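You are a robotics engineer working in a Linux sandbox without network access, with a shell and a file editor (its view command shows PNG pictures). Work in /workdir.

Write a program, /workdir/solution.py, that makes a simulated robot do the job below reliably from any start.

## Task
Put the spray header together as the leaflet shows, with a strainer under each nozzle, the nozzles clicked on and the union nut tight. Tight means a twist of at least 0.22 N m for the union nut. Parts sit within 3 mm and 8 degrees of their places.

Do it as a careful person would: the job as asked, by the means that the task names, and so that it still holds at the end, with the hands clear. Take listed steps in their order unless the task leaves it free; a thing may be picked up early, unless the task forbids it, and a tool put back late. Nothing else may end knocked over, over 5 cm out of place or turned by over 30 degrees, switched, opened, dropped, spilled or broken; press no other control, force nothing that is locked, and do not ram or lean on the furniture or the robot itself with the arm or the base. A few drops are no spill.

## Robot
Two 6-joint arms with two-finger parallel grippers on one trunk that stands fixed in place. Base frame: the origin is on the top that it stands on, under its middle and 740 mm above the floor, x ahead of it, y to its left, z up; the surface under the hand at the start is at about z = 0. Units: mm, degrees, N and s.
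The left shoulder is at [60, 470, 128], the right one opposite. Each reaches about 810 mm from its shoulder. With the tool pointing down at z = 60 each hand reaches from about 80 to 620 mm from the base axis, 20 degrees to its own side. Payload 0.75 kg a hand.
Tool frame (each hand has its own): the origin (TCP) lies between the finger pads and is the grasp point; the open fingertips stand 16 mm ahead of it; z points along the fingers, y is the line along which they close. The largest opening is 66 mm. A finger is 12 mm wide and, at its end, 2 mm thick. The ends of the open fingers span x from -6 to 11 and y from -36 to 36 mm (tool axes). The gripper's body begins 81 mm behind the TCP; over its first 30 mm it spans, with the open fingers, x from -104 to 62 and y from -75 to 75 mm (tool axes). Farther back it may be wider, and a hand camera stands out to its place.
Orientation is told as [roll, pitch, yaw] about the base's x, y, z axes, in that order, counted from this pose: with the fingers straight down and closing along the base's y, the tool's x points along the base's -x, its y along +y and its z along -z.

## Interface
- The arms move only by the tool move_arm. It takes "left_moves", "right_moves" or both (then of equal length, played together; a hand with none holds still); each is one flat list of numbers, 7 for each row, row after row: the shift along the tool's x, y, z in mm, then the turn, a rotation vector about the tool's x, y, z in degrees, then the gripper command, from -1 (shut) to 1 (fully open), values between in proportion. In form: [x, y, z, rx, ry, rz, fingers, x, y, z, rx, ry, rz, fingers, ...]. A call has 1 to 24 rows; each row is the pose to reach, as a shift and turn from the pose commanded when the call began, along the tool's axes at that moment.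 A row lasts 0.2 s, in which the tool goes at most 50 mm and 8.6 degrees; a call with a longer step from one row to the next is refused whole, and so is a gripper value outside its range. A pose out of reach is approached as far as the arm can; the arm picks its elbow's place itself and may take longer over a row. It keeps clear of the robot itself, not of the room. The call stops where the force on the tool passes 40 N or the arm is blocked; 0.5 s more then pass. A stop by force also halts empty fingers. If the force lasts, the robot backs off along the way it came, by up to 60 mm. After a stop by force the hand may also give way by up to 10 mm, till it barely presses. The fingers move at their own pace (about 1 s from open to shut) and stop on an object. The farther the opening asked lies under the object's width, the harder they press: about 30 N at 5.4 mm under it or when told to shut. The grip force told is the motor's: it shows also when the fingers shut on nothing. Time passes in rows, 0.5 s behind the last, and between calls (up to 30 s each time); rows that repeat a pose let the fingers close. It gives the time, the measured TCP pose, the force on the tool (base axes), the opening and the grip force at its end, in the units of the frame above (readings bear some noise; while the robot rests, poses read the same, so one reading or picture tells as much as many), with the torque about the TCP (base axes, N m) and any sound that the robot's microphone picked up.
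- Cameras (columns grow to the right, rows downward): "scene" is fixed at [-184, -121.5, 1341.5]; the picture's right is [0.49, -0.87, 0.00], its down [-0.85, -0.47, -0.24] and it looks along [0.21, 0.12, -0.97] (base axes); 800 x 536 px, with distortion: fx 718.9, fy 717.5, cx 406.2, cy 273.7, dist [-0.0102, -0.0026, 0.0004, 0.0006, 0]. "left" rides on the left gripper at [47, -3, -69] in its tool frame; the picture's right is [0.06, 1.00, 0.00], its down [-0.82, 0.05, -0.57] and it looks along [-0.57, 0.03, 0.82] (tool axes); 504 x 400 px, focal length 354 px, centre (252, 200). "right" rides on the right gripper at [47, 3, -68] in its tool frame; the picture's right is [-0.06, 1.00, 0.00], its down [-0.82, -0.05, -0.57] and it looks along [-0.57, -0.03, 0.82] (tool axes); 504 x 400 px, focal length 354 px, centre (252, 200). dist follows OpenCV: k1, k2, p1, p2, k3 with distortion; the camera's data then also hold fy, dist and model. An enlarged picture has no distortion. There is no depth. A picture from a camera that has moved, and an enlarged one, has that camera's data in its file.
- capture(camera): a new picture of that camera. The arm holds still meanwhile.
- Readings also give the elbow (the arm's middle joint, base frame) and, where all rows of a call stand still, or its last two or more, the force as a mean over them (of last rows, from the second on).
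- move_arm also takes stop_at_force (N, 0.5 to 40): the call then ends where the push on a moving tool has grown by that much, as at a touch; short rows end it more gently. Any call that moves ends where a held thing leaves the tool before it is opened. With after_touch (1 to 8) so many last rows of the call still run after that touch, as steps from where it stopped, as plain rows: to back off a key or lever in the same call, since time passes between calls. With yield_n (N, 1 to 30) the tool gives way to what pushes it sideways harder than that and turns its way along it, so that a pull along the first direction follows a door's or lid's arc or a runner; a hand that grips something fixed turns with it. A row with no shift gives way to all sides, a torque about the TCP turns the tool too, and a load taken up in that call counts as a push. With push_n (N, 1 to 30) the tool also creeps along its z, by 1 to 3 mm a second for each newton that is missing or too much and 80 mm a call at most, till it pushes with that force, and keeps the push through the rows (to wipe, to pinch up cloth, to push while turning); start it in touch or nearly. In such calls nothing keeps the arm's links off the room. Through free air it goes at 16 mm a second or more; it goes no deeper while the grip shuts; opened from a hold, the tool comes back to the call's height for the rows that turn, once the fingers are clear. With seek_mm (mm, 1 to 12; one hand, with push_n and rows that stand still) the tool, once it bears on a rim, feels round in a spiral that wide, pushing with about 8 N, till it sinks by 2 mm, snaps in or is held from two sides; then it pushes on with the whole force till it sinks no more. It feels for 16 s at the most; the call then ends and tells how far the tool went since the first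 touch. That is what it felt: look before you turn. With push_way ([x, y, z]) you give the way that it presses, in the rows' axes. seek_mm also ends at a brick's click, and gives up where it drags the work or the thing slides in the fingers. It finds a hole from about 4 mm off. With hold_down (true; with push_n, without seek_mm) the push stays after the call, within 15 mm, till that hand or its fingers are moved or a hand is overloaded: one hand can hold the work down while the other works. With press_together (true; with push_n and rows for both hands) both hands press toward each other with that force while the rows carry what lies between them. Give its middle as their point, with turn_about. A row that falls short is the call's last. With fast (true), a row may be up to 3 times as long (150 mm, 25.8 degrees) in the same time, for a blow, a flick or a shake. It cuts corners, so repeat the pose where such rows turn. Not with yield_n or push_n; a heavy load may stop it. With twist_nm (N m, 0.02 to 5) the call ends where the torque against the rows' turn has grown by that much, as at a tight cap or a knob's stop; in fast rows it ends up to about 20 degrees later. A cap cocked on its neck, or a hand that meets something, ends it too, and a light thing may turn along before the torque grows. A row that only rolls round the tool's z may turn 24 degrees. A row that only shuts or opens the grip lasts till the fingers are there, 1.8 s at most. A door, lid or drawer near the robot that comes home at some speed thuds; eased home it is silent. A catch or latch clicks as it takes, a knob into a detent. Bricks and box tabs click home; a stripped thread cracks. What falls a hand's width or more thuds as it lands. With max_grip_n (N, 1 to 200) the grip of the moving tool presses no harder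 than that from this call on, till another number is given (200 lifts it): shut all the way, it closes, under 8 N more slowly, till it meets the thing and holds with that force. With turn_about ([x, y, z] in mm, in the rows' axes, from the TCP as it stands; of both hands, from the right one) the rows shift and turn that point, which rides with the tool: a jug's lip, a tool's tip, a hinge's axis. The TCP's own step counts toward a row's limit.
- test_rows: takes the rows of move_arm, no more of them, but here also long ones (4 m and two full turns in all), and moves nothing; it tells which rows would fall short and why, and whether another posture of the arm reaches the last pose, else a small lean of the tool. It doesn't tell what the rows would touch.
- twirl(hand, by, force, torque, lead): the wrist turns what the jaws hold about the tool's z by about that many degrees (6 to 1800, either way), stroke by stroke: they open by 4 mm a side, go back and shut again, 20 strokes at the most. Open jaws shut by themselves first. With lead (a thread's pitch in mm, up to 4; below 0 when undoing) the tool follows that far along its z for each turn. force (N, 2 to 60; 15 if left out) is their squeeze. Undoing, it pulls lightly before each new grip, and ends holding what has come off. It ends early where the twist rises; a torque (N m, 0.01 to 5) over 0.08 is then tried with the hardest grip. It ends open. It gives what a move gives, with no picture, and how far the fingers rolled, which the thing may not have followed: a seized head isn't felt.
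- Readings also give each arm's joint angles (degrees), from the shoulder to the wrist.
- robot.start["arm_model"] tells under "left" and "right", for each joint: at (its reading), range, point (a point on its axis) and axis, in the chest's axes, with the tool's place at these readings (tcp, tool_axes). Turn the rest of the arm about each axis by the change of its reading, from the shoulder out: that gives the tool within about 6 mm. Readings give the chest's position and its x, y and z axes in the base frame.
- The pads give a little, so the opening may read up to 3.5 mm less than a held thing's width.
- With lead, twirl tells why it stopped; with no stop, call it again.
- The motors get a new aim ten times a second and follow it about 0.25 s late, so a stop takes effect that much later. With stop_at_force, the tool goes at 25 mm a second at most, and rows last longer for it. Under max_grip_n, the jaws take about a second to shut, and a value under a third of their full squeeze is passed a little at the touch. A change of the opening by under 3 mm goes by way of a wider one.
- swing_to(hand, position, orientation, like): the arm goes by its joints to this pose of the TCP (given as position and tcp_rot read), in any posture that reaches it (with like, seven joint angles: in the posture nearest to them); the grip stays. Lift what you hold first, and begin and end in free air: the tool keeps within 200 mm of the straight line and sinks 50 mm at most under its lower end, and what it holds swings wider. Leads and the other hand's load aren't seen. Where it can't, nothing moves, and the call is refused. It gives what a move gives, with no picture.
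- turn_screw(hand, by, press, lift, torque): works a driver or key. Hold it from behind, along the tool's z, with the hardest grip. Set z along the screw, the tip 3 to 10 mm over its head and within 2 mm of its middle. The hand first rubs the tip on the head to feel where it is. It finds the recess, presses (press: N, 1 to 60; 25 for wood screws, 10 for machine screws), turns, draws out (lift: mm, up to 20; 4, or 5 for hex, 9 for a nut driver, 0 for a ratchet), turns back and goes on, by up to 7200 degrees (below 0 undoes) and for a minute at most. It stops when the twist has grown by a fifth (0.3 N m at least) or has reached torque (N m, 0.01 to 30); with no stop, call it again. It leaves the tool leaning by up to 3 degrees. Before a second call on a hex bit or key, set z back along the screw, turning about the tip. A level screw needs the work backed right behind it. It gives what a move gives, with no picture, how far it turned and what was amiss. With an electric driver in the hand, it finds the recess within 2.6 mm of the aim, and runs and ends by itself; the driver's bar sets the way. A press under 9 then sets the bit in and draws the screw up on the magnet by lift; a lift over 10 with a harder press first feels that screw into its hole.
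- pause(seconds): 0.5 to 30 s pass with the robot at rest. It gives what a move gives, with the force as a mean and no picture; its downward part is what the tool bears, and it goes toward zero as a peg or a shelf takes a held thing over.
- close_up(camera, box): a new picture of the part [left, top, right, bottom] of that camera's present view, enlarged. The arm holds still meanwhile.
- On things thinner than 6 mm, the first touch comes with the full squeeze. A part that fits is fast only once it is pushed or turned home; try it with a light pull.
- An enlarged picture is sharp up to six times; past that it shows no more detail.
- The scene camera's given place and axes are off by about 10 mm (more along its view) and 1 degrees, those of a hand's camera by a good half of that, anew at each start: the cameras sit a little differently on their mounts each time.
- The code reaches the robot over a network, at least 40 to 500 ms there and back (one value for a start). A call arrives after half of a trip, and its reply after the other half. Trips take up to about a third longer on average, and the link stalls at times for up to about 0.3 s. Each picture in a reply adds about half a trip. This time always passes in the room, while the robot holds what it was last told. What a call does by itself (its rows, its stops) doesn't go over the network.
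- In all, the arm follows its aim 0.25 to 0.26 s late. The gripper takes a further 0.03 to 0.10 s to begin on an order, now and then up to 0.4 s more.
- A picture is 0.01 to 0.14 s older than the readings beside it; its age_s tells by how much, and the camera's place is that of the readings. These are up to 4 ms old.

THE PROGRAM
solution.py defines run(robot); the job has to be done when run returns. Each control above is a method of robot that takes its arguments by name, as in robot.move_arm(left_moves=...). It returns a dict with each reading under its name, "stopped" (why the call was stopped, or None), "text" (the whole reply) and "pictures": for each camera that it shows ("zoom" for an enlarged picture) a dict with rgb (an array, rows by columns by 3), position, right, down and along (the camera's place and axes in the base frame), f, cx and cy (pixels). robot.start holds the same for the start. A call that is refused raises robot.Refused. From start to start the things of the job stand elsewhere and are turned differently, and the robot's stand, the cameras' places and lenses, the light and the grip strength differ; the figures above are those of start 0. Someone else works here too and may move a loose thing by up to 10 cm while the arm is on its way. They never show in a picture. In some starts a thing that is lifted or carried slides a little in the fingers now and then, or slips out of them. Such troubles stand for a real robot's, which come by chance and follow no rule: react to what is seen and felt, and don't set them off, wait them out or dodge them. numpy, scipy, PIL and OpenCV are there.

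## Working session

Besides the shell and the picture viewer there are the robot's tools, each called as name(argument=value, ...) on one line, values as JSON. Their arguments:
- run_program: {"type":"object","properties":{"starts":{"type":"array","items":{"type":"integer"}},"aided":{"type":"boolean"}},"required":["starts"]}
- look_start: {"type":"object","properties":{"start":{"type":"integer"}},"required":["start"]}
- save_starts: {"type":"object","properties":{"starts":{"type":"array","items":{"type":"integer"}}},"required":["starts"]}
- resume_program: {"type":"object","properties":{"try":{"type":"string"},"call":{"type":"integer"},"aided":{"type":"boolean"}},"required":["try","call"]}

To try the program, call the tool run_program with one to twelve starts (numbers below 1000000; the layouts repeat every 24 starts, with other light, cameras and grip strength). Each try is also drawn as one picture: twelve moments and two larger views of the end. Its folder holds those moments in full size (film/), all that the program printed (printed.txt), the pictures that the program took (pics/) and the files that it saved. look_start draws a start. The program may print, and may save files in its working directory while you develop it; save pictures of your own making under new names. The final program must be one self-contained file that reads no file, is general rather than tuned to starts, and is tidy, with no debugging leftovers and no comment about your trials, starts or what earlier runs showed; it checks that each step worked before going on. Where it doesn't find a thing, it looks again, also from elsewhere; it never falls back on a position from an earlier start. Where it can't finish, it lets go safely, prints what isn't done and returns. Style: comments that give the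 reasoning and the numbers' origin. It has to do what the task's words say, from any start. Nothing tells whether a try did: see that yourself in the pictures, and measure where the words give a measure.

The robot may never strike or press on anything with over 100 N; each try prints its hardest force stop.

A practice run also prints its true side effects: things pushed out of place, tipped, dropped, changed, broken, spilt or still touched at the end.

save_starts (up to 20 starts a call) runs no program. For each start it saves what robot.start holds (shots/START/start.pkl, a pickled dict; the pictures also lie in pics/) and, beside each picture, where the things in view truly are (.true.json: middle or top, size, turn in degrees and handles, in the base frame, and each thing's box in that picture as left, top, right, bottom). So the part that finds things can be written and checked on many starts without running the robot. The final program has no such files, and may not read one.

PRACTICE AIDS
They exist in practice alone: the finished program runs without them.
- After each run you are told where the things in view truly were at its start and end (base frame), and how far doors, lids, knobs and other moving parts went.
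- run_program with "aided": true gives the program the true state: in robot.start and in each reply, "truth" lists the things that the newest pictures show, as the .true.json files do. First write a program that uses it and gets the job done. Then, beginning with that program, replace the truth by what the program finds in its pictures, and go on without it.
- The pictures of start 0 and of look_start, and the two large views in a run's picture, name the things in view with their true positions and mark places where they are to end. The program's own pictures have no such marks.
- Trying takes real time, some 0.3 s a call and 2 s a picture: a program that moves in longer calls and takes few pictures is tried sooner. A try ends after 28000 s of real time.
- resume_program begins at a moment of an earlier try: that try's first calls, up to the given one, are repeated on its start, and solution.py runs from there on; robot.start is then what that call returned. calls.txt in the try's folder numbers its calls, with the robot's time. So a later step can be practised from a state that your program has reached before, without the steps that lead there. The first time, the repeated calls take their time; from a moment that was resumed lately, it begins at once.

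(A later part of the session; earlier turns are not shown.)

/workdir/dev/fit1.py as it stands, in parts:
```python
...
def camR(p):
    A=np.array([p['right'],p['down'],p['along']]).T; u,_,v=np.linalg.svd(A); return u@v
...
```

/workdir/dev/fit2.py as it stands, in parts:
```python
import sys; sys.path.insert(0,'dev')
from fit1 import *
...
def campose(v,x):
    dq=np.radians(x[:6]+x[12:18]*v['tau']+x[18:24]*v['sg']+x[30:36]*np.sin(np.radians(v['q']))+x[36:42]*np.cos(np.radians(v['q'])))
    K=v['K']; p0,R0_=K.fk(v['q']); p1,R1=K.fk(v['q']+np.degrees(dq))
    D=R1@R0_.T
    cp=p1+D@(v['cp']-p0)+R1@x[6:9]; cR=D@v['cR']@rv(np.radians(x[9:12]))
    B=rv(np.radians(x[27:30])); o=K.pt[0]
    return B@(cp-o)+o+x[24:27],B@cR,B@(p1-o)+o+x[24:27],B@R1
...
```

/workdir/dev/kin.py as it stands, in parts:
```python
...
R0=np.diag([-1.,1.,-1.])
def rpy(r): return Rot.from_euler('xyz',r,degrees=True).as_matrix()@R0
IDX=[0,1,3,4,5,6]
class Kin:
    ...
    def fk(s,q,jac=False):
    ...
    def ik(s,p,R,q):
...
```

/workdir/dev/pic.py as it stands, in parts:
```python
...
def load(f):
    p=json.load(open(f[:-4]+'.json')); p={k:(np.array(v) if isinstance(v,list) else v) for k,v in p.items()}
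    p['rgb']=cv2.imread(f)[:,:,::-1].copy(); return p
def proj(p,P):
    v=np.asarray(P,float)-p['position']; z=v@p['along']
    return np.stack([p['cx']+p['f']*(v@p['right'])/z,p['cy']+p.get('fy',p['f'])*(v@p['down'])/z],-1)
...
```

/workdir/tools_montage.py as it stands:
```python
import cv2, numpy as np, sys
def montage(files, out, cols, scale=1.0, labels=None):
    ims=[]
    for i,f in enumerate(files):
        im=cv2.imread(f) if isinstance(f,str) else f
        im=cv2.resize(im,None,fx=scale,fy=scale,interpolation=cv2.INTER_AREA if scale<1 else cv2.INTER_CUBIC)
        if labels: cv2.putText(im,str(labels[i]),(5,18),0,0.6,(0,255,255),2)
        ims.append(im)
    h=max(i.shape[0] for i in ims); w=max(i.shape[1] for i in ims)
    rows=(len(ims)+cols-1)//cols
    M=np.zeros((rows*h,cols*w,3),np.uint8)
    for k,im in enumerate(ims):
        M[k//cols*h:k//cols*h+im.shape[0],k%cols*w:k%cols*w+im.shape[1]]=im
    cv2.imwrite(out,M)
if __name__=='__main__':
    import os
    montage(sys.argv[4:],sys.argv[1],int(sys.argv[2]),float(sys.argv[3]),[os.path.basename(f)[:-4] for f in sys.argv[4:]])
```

```bash
cd /workdir; cat > dev/a2.py <<'E'
import pickle,sys; sys.path.insert(0,'dev')
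from kin import *
from scipy.optimize import least_squares
np.set_printoptions(precision=2,suppress=True,linewidth=200)
for run in sys.argv[1:]:
  L=pickle.load(open(run+'/log.pkl','rb'))
  s=L[0][2]
  for h in ('right','left'):
    K=Kin(s['arm_model'][h],np.array([0,0,128.]))
    Cp=np.array(s[h+'_position']); CR=R0.copy(); D=[]; qp=np.array(s[h+'_joint angles'])[IDX]
    for n,(name,k,o) in enumerate(L):
        if name=='move_arm' and h+'_moves' in k:
            r=np.array(k[h+'_moves'][-7:]); Cp=Cp+CR@r[:3]; CR=CR@Rot.from_rotvec(r[3:6],degrees=True).as_matrix()
            q=np.array(o[h+'_joint angles'])[IDX]
            qm=K.ik(np.array(o[h+'_position']),rpy(o[h+'_tcp_rot']),q)
            qc=K.ik(Cp,CR,q); pp,R,J=K.fk(qm,True)
            el=np.array(o[h+'_elbow']); wr=pp-R[:,2]*200; com=pp-R[:,2]*110
            def tq(c,upto): 
                t=np.array([ (J[:3,i]+np.cross(J[3:,i],c-pp))[2]*-1 for i in range(6)])/1000; t[upto:]=0; return t
            tau=9.81*(0.8*tq((el+K.pt[1])/2,2)+0.9*tq((el+wr)/2,3)+1.0*tq(com,6))
            D.append((qc-qm,qm-qp,tau,np.degrees(np.linalg.inv(J)[:,:3]))); qp=qm
    E,dq,tau,Ji=[np.array(a) for a in zip(*D)]
    big=abs(dq)>0.5
    def res(x):
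        return np.where(big,E+Ji@x[:3]-x[3:9]*np.sign(dq)-x[9:15]*tau-x[15:21]*abs(tau)*np.sign(dq),0)
    o=least_squares(lambda x:np.r_[res(x).ravel(),x[9:]*.1],np.zeros(21),loss='soft_l1',f_scale=0.1); x=o.x; r=res(x)
    print(run,h,'C0',x[:3],'band',x[3:9],'sag',x[9:15],'band/tau',x[15:21]); print('   rms',np.sqrt((r**2).sum(0)/big.sum(0)),'tau',tau.mean(0),tau.std(0))
    if '0' in run[-1] and h=='right':
        for e,d,j,t in zip(E,dq,Ji,tau): print(e+j@x[:3],d,t[1:3])
E
python3 dev/a2.py runs/007_start0 runs/007_start3
```

```text
runs/007_start0 right C0 [0.66 0.31 5.97] band [0.12 0.14 1.31 0.09 0.27 0.25] sag [-0.   -0.05 -0.17 -0.21  0.02  0.  ] band/tau [-0.    0.08 -0.2   0.34 -0.39  0.  ]
   rms [0.12 0.23 0.4  0.16 0.32 0.2 ] tau [ 0.    7.63  4.19 -0.   -0.01  0.  ] [0.   1.87 0.06 0.03 0.03 0.  ]
[-0.16 -0.67  0.06 -0.01  0.03 -0.16] [-30.84 -53.34  63.06   0.35 -10.86 -30.44] [3.41 4.26]
[ 0.13 -0.06 -0.5  -0.2  -0.13  0.12] [-0.3  -0.6   0.56  0.19  0.16 -0.28] [3.31 4.24]
[ 0.15 -0.05 -0.53 -0.2  -0.12  0.14] [-0.02 -0.01  0.03  0.   -0.02 -0.02] [3.31 4.24]
[ 0.14 -0.04 -0.56 -0.2  -0.1   0.13] [ 0.01 -0.02  0.03 -0.   -0.02  0.01] [3.31 4.24]
[ 0.13 -0.02 -0.6  -0.2  -0.08  0.12] [ 0.01 -0.02  0.03 -0.   -0.02  0.01] [3.31 4.24]
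[ 0.14 -0.03 -0.58 -0.2  -0.08  0.13] [-0.01  0.02 -0.01  0.   -0.   -0.01] [3.31 4.24]
[ 0.15 -0.01 -0.6  -0.2  -0.09  0.14] [-0.01 -0.03  0.02  0.    0.   -0.01] [3.31 4.24]
[-0.09  1.05 -2.81 -0.11  1.3  -0.17] [ 45.85  55.56 -45.34  -2.17  -6.67 -50.03] [9.33 4.21]
[-0.31 -1.69  0.09 -0.12 -0.01  0.6 ] [-3.28 -6.82  3.63  0.34  1.62 44.34] [8.77 4.24]
[-0.1  -1.22 -1.17  0.36  0.3  -0.12] [  3.94  -4.5   -1.11   3.42   3.12 -17.34] [8.38 4.27]
[-0.21 -1.2  -0.3   0.07 -0.1   0.44] [-5.53 -0.73  2.57  1.18 -4.41 57.13] [8.34 4.31]
[ 0.01  0.23 -0.78 -0.15 -0.27 -0.13] [  2.2    9.06  -0.45  -2.43  -7.43 -68.53] [9.11 4.26]
[-0.25 -1.19 -0.46 -0.03  0.51  0.43] [-0.11 -8.08  3.47 -5.72 12.94  6.19] [8.3  4.17]
[-0.02 -1.18 -0.29  0.06 -0.26  0.42] [  2.02  -2.04  13.96   8.64 -13.79  47.02] [8.   4.07]
[-0.3  -0.96 -0.07 -0.37 -0.54 -0.24] [ -7.2   -3.51   6.86  -7.34  -4.73 -25.36] [7.6  4.03]
[ 0.11  0.33 -1.07  0.13  0.15  0.04] [  3.01   3.93 -10.73   4.72   5.74 -51.78] [8.11 4.15]
[ 0.12 -1.17 -0.16 -0.15  0.12  0.5 ] [  2.26  -2.36   3.17  -2.95   1.7  107.46] [7.83 4.11]
[ 0.06 -0.94 -0.26  0.02 -0.27 -0.17] [  2.    -3.53   8.57   3.54  -5.08 -50.  ] [7.38 4.02]
[-0.28 -0.73 -0.64 -0.11  0.15 -0.3 ] [ -3.79  -9.48   0.46  -8.54   7.1  -57.7 ] [6.54 4.2 ]
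[-0.19  0.17 -1.   -0.03  0.18  0.45] [ -0.85  25.62 -26.03   6.91   2.24  52.17] [9.09 4.17]
[ 0.13 -1.02 -0.55 -0.37  0.64  0.74] [  8.65 -15.98  11.37  -5.64   3.82  48.87] [7.59 4.21]
[-0.02  0.34 -0.51  0.14  0.17  0.17] [-4.87  1.7   0.22  6.46  0.01 -5.46] [7.74 4.17]
[-0.13 -0.84 -0.4   0.07 -0.37  0.22] [ -1.31  -1.22  18.46   2.81 -25.62  53.64] [7.44 4.01]
[-0.07  0.59 -1.83 -0.09  0.58 -0.1 ] [  4.79  19.88 -47.21  -3.75  30.56 -74.9 ] [9.49 4.23]
[-0.19 -1.09 -0.9  -0.06  0.37 -0.23] [-10.82  -4.6    5.28  -1.61  -0.15 -79.18] [9.13 4.24]
[ 0.17 -1.29 -0.35 -0.19 -0.1   0.36] [  5.86  -2.54  11.77   1.34 -12.08 154.74] [8.95 4.29]
[-0.31 -1.07 -0.02  0.19 -0.3  -0.34] [  -3.22  -19.73   35.12    8.11  -17.08 -147.35] [6.77 4.08]
[-0.06 -1.12 -0.66 -0.5  -0.14  0.21] [-0.79 -5.32 -1.39 -9.53  3.97 -4.76] [6.33 4.25]
[-0.06 -0.02 -0.74  0.16  0.23  0.34] [  7.77  32.43 -57.39  -1.52  34.23  34.35] [9.42 4.13]
[-0.22 -1.53  0.18  0.08 -0.56  0.34] [ -1.89 -10.07  34.03   3.22 -25.48  70.68] [8.58 4.15]
[-0.16 -1.12 -0.52  0.07 -0.16 -0.19] [-0.99 -0.03  0.07  0.02 -0.13 -0.39] [8.58 4.16]
[-0.18 -0.63 -1.06 -0.    0.28 -0.2 ] [-0.88 -0.06 -0.18  0.08 -0.15 -0.9 ] [8.57 4.16]
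[ 0.11 -0.82 -0.68 -0.    0.09  0.2 ] [ 0.04  0.03 -0.11 -0.    0.08 -0.06] [8.57 4.16]
[-0.   -1.04 -0.31 -0.02 -0.06  0.18] [ 0.68 -0.04  0.07  0.01 -0.03  0.58] [8.58 4.16]
[-0.04 -1.41 -0.08  0.06 -0.32  0.24] [ 0.95 -0.04  0.43 -0.08 -0.01  0.86] [8.56 4.15]
[-0.05 -1.46 -0.18  0.02 -0.16  0.13] [ 0.94 -0.32  0.72  0.02 -0.41  1.03] [8.56 4.16]
[-0.33 -1.28 -0.44  0.03 -0.08 -0.25] [-0.07 -0.05  0.04  0.    0.01  0.03] [8.53 4.15]
[-0.28 -0.92 -0.96  0.04  0.08 -0.3 ] [-0.63 -0.12  0.13 -0.01 -0.   -0.53] [8.53 4.16]
[-0.03  0.27 -1.19 -0.03  0.33 -0.05] [-0.03  0.47 -2.56  0.07  0.88 -0.03] [8.61 4.2 ]
[ 0.06  0.38 -1.26 -0.01  0.19  0.14] [ 0.12  1.59 -2.8  -0.02  1.3   0.03] [8.79 4.22]
[-0.03 -0.28 -0.23  0.01 -0.26  0.04] [ 0.01  0.02  0.06 -0.02  0.02  0.02] [8.79 4.22]
[-0.16 -1.32 -0.21 -0.06 -0.3  -0.06] [-0.01 -0.04  1.79  0.07 -0.7  -0.03] [8.75 4.18]
[-0.35 -1.32 -0.16  0.04 -0.33 -0.27] [-0.03 -1.64  2.7  -0.1  -1.09 -0.01] [8.55 4.15]
[-0.31 -1.46  0.2   0.03 -0.45 -0.24] [-0.25 -1.45  2.28  0.02 -0.93 -0.26] [8.42 4.15]
[-0.22 -0.73 -1.    0.03  0.03 -0.15] [-0.01 -0.14  0.23 -0.   -0.09 -0.01] [8.41 4.15]
[-0.06  0.28 -1.1  -0.03  0.23  0.02] [-0.02  0.   -1.6   0.06  0.48 -0.03] [8.45 4.19]
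[-0.06 -0.1  -1.21 -0.04  0.31  0.02] [ 0.    0.07 -0.92  0.01  1.27  0.  ] [8.46 4.19]
[-0.07 -0.41 -1.44 -0.04  0.43  0.12] [ 0.    0.01 -0.84  0.    1.23 -0.09] [8.46 4.2 ]
[-0.06 -0.23 -1.09 -0.07  0.    0.03] [-0.01 -0.06  0.04  0.02 -0.08  0.09] [8.46 4.2 ]
[-0.08 -0.01 -0.48 -0.03 -0.1  -0.  ] [ 0.02 -0.02  0.03 -0.04 -0.74  0.03] [8.47 4.21]
[-0.09  0.23 -0.33  0.   -0.17 -0.01] [ 0.    0.08  0.89 -0.03 -1.28  0.  ] [8.46 4.2 ]
[-0.07  0.24 -0.11 -0.02 -0.31  0.01] [-0.02  0.34  0.77  0.02 -1.2  -0.03] [8.48 4.18]
[-0.07  0.11 -0.52 -0.02  0.24  0.01] [-0.   -0.01  0.06  0.   -0.05 -0.  ] [8.48 4.18]
[-0.06 -0.11 -0.99 -0.06  0.2   0.03] [-0.01  0.   -0.14  0.04  0.87 -0.01] [8.47 4.17]
[-0.13 -0.68 -0.97 -0.06  0.31 -0.15] [-44.27 -45.2   29.55   0.4   15.97 -44.36] [3.46 4.25]
runs/007_start0 left C0 [-0.17  7.38  2.5 ] band [ 0.17  0.33 -1.86  0.15  0.14  0.27] sag [ 0.   -0.21  0.06  0.22  3.71 -0.  ] band/tau [ 0.    0.06  0.57 -0.42  1.52 -0.  ]
   rms [0.34 0.94 1.53 0.21 0.87 0.42] tau [ 0.    6.1   4.07 -0.   -0.01 -0.  ] [0.   1.56 0.14 0.03 0.03 0.  ]
runs/007_start3 right C0 [ 0.35 -2.26  6.66] band [0.1  0.13 6.58 0.07 0.34 0.31] sag [-0.   -0.11 -0.06 -1.    0.55 -0.  ] band/tau [-0.    0.09 -1.47 -0.03 -3.95  0.  ]
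   rms [0.24 0.31 0.5  0.16 0.29 0.29] tau [ 0.    7.26  4.18  0.    0.01 -0.  ] [0.   1.78 0.07 0.04 0.03 0.  ]
runs/007_start3 left C0 [-0.05  0.64  5.08] band [ 0.15 -0.01  1.37  0.12  0.26  0.28] sag [-0.   -0.13 -0.11 -0.02  1.22 -0.  ] band/tau [ 0.    0.11 -0.2   1.15 -0.46 -0.  ]
   rms [0.17 0.24 0.45 0.18 0.3  0.24] tau [ 0.    6.48  4.13 -0.    0.01 -0.  ] [0.   1.48 0.1  0.03 0.03 0.  ]
```

```bash
cd /workdir; python3 -c "
from tools_montage import *
import glob,pickle
ims=[]
for run in ('runs/007_start0','runs/007_start3'):
  L=pickle.load(open(run+'/log.pkl','rb'))
  for h in ('left','right'):
    fs=sorted(glob.glob(f'{run}/pics/*_{h}.png'))[1:6]
    caps=[n for n,l in enumerate(L) if l[0]=='capture' and l[1]['camera']==h][:5]
    print([L[n-1][2][h+'_gripper_width'] for n in caps])
    if h=='right':
      for f in fs[0:5:2]+fs[3:4]:
        im=cv2.imread(f); ims.append((255*(im/255.)**0.6).astype('u1'))
montage(ims,'tmp/m0.png',4,1.0)"
```

```text
[66.4, 49.9, 32.9, 17.0, 0.0]
[66.2, 50.2, 32.9, 16.9, 0.2]
[65.9, 50.0, 32.9, 16.0, 0.1]
[66.1, 50.2, 33.0, 17.1, 0.0]
```

View /workdir/tmp/m0.png

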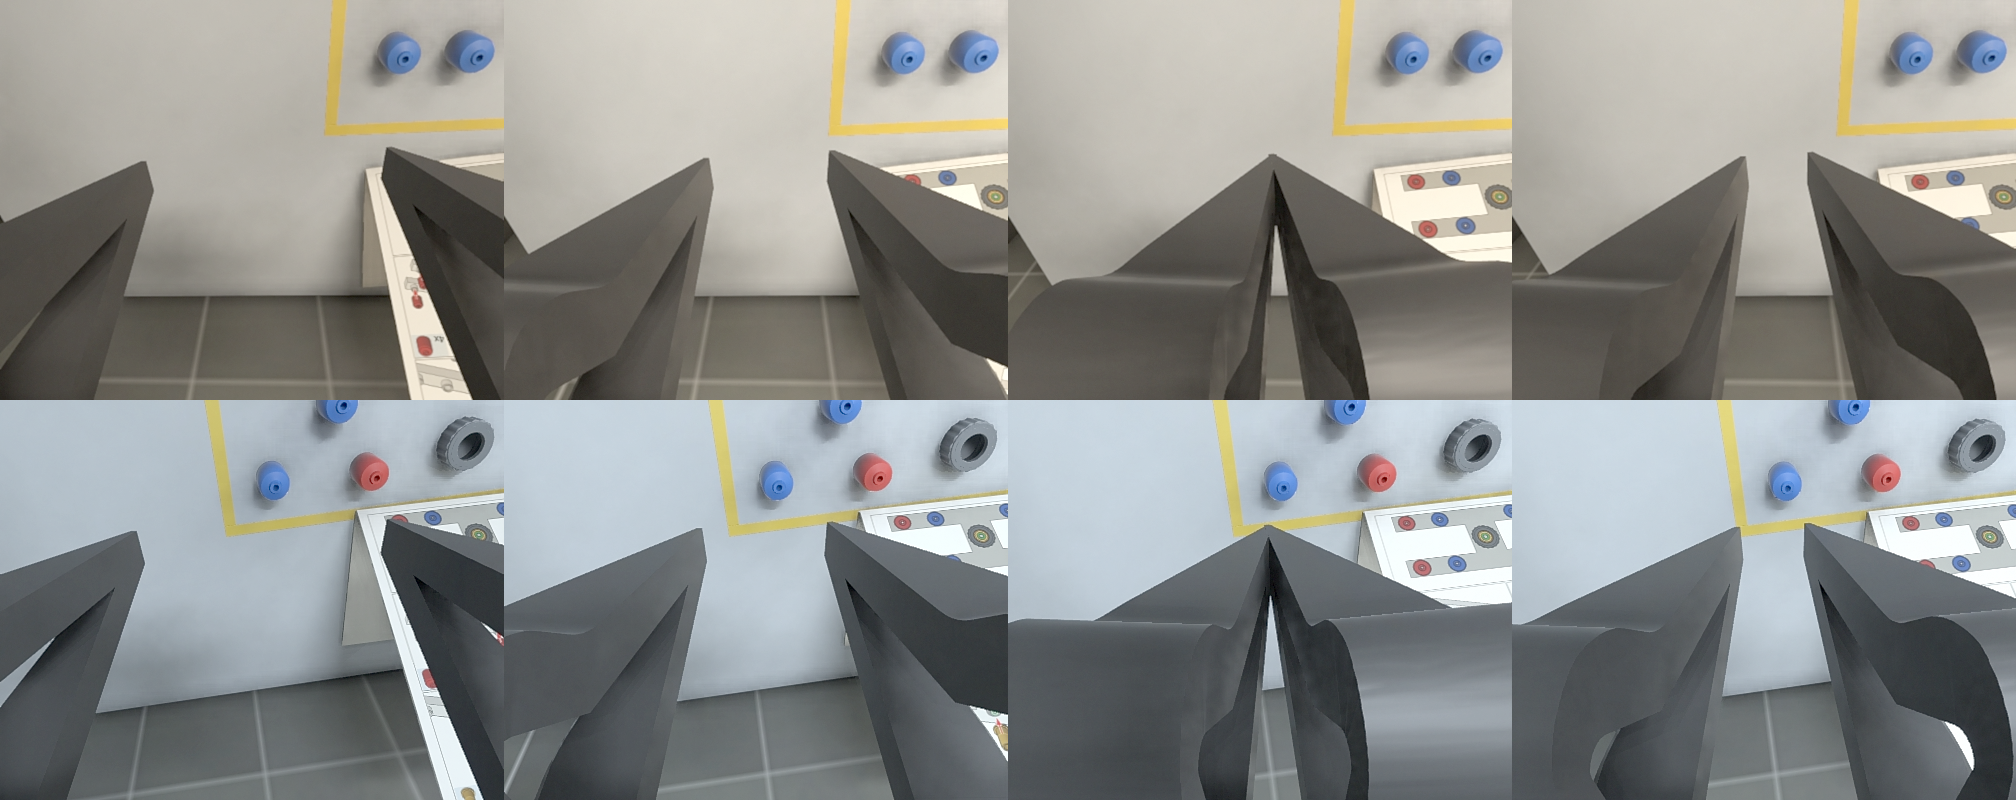

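```bash
cd /workdir; cat > dev/geo.py <<'E'
import sys; sys.path.insert(0,'dev')
from fit2 import *
from tools_montage import montage
X={'left':np.r_[0,0.08,-0.05,1.18,-0.69,2.23,3.06,2.9,-4.54,-0.19,-0.35,-0.65,np.zeros(37)],'right':np.r_[1.04,0.18,0.13,-3.48,-0.1,1.06,7.19,-2.94,-6.46,-0.02,-0.11,0.1,np.zeros(37)]}
run='runs/006_start0'; L=pickle.load(open(run+'/log.pkl','rb')); S=L[0][2]
zs=sorted(glob.glob(run+'/pics/*zoom.png')); calls=[n for n,l in enumerate(L) if l[0]=='close_up']
P={}
for f,n in list(zip(zs,calls))[1:]:
    h=L[n][1]['camera']; rd=L[n-2][2]; p=load(f); K=Kin(S['arm_model'][h],np.array([0,0,128.]))
    q=K.ik(np.array(rd[h+'_position']),rpy(rd[h+'_tcp_rot']),np.array(rd[h+'_joint angles'])[IDX])
    cp,cR,_,_=campose(dict(q=q,K=K,tau=0,sg=0,cp=p['position'],cR=camR(p)),X[h])
    p.update(position=cp,right=cR[:,0],down=cR[:,1],along=cR[:,2]); P[f[-12:-9]]=p
def ray(p,u,z):
    d=p['along']+p['right']*(u[0]-p['cx'])/p['f']+p['down']*(u[1]-p['cy'])/p['f']
    return p['position']+d*(z-p['position'][2])/d[2]
def side(key,u,z,rmax,z0,z1,s=14):
    """the picture laid on the vertical plane through the axis, square to the view"""
    p=P[key]; c=ray(p,u,z); d=c-p['position']; d[2]=0; d/=np.linalg.norm(d); e=np.array([d[1],-d[0],0])
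    return c,d,e
def overlay(key,u,z,rings,k=2):
    p=P[key]; c=ray(p,u,z); im=cv2.resize(p['rgb'][:,:,::-1],None,fx=k,fy=k,interpolation=cv2.INTER_CUBIC)
    im=(255*(im/255.)**0.75).astype('u1')
    t=np.radians(np.arange(0,360,6))
    for r,zz in rings:
        uv=(proj(p,np.c_[c[0]+r*np.cos(t),c[1]+r*np.sin(t),np.full_like(t,zz)])+.0)*k
        for a in uv: cv2.circle(im,(int(round(a[0]*8)),int(round(a[1]*8))),8,(0,255,255),-1,cv2.LINE_AA,3)
    print(key,c)
    a=(np.array(u)*k).astype(int); x0=int(np.clip(a[0]-300,0,504*k-600)); y0=int(np.clip(a[1]-420,0,400*k-640))
    return im[y0:y0+640,x0:x0+600]
if __name__=='__main__':
    port=[(10,34.3),(9.3,35),(7.5,35),(6.5,34),(10,23),(4.5,23)]
    inlet=[(15.5,40),(9.5,40),(8.5,39),(16,22)]
    ims=[overlay('036',(255,225),35,port),overlay('042',(227,192),35,port),overlay('031',(273,196),40,inlet),overlay('025',(257,205),40,inlet),
    overlay('019',(232,277),28,[(5,28),(6,27),(6,22),(6.5,12)]),overlay('013',(251,202),8,[(15,8),(8.75,8),(15,0),(8.75,0)])]
    montage(ims,'tmp/m0.png',3)
    ims=[overlay('049',(286,306),43,[(9,43),(7,43),(11,37),(15,3),(15,0),(10.5,3)]),overlay('055',(206,218),22,[(11.75,22),(20,22),(22,20),(22,0)]),overlay('060',(234,202),22,[(11.75,22),(20,22),(22,20),(22,0)]),
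    overlay('066',(288,262),33,[(2.5,33),(5,33),(6,31),(14,26),(14,0)]),overlay('072',(335,220),33,[(2.5,33),(5,33),(6,31),(14,26),(14,0)]),overlay('013',(438,200),28,[(3,28),(8,28),(8,0)])]
    montage(ims,'tmp/m1.png',3)
E
python3 - <<'E'
import re
s=open('/workdir/dev/geo.py').read()
open('/workdir/dev/geo.py','w').write(s.replace("import sys; sys.path.insert(0,'dev')","import sys; sys.path[:0]=['dev','.']"))
E
python3 dev/geo.py
```

```text
036 [282.24 158.48  35.  ]
042 [281.85 158.29  35.  ]
031 [204.73  60.67  40.  ]
025 [204.58  60.62  40.  ]
019 [202.31 307.87  28.  ]
013 [335.98 128.56   8.  ]
049 [352.32  62.41  43.  ]
055 [339.44 -37.89  22.  ]
060 [343.2  -34.53  22.  ]
066 [ 223.31 -138.75   33.  ]
072 [ 223.47 -139.98   33.  ]
013 [338.36 171.57  28.  ]
```

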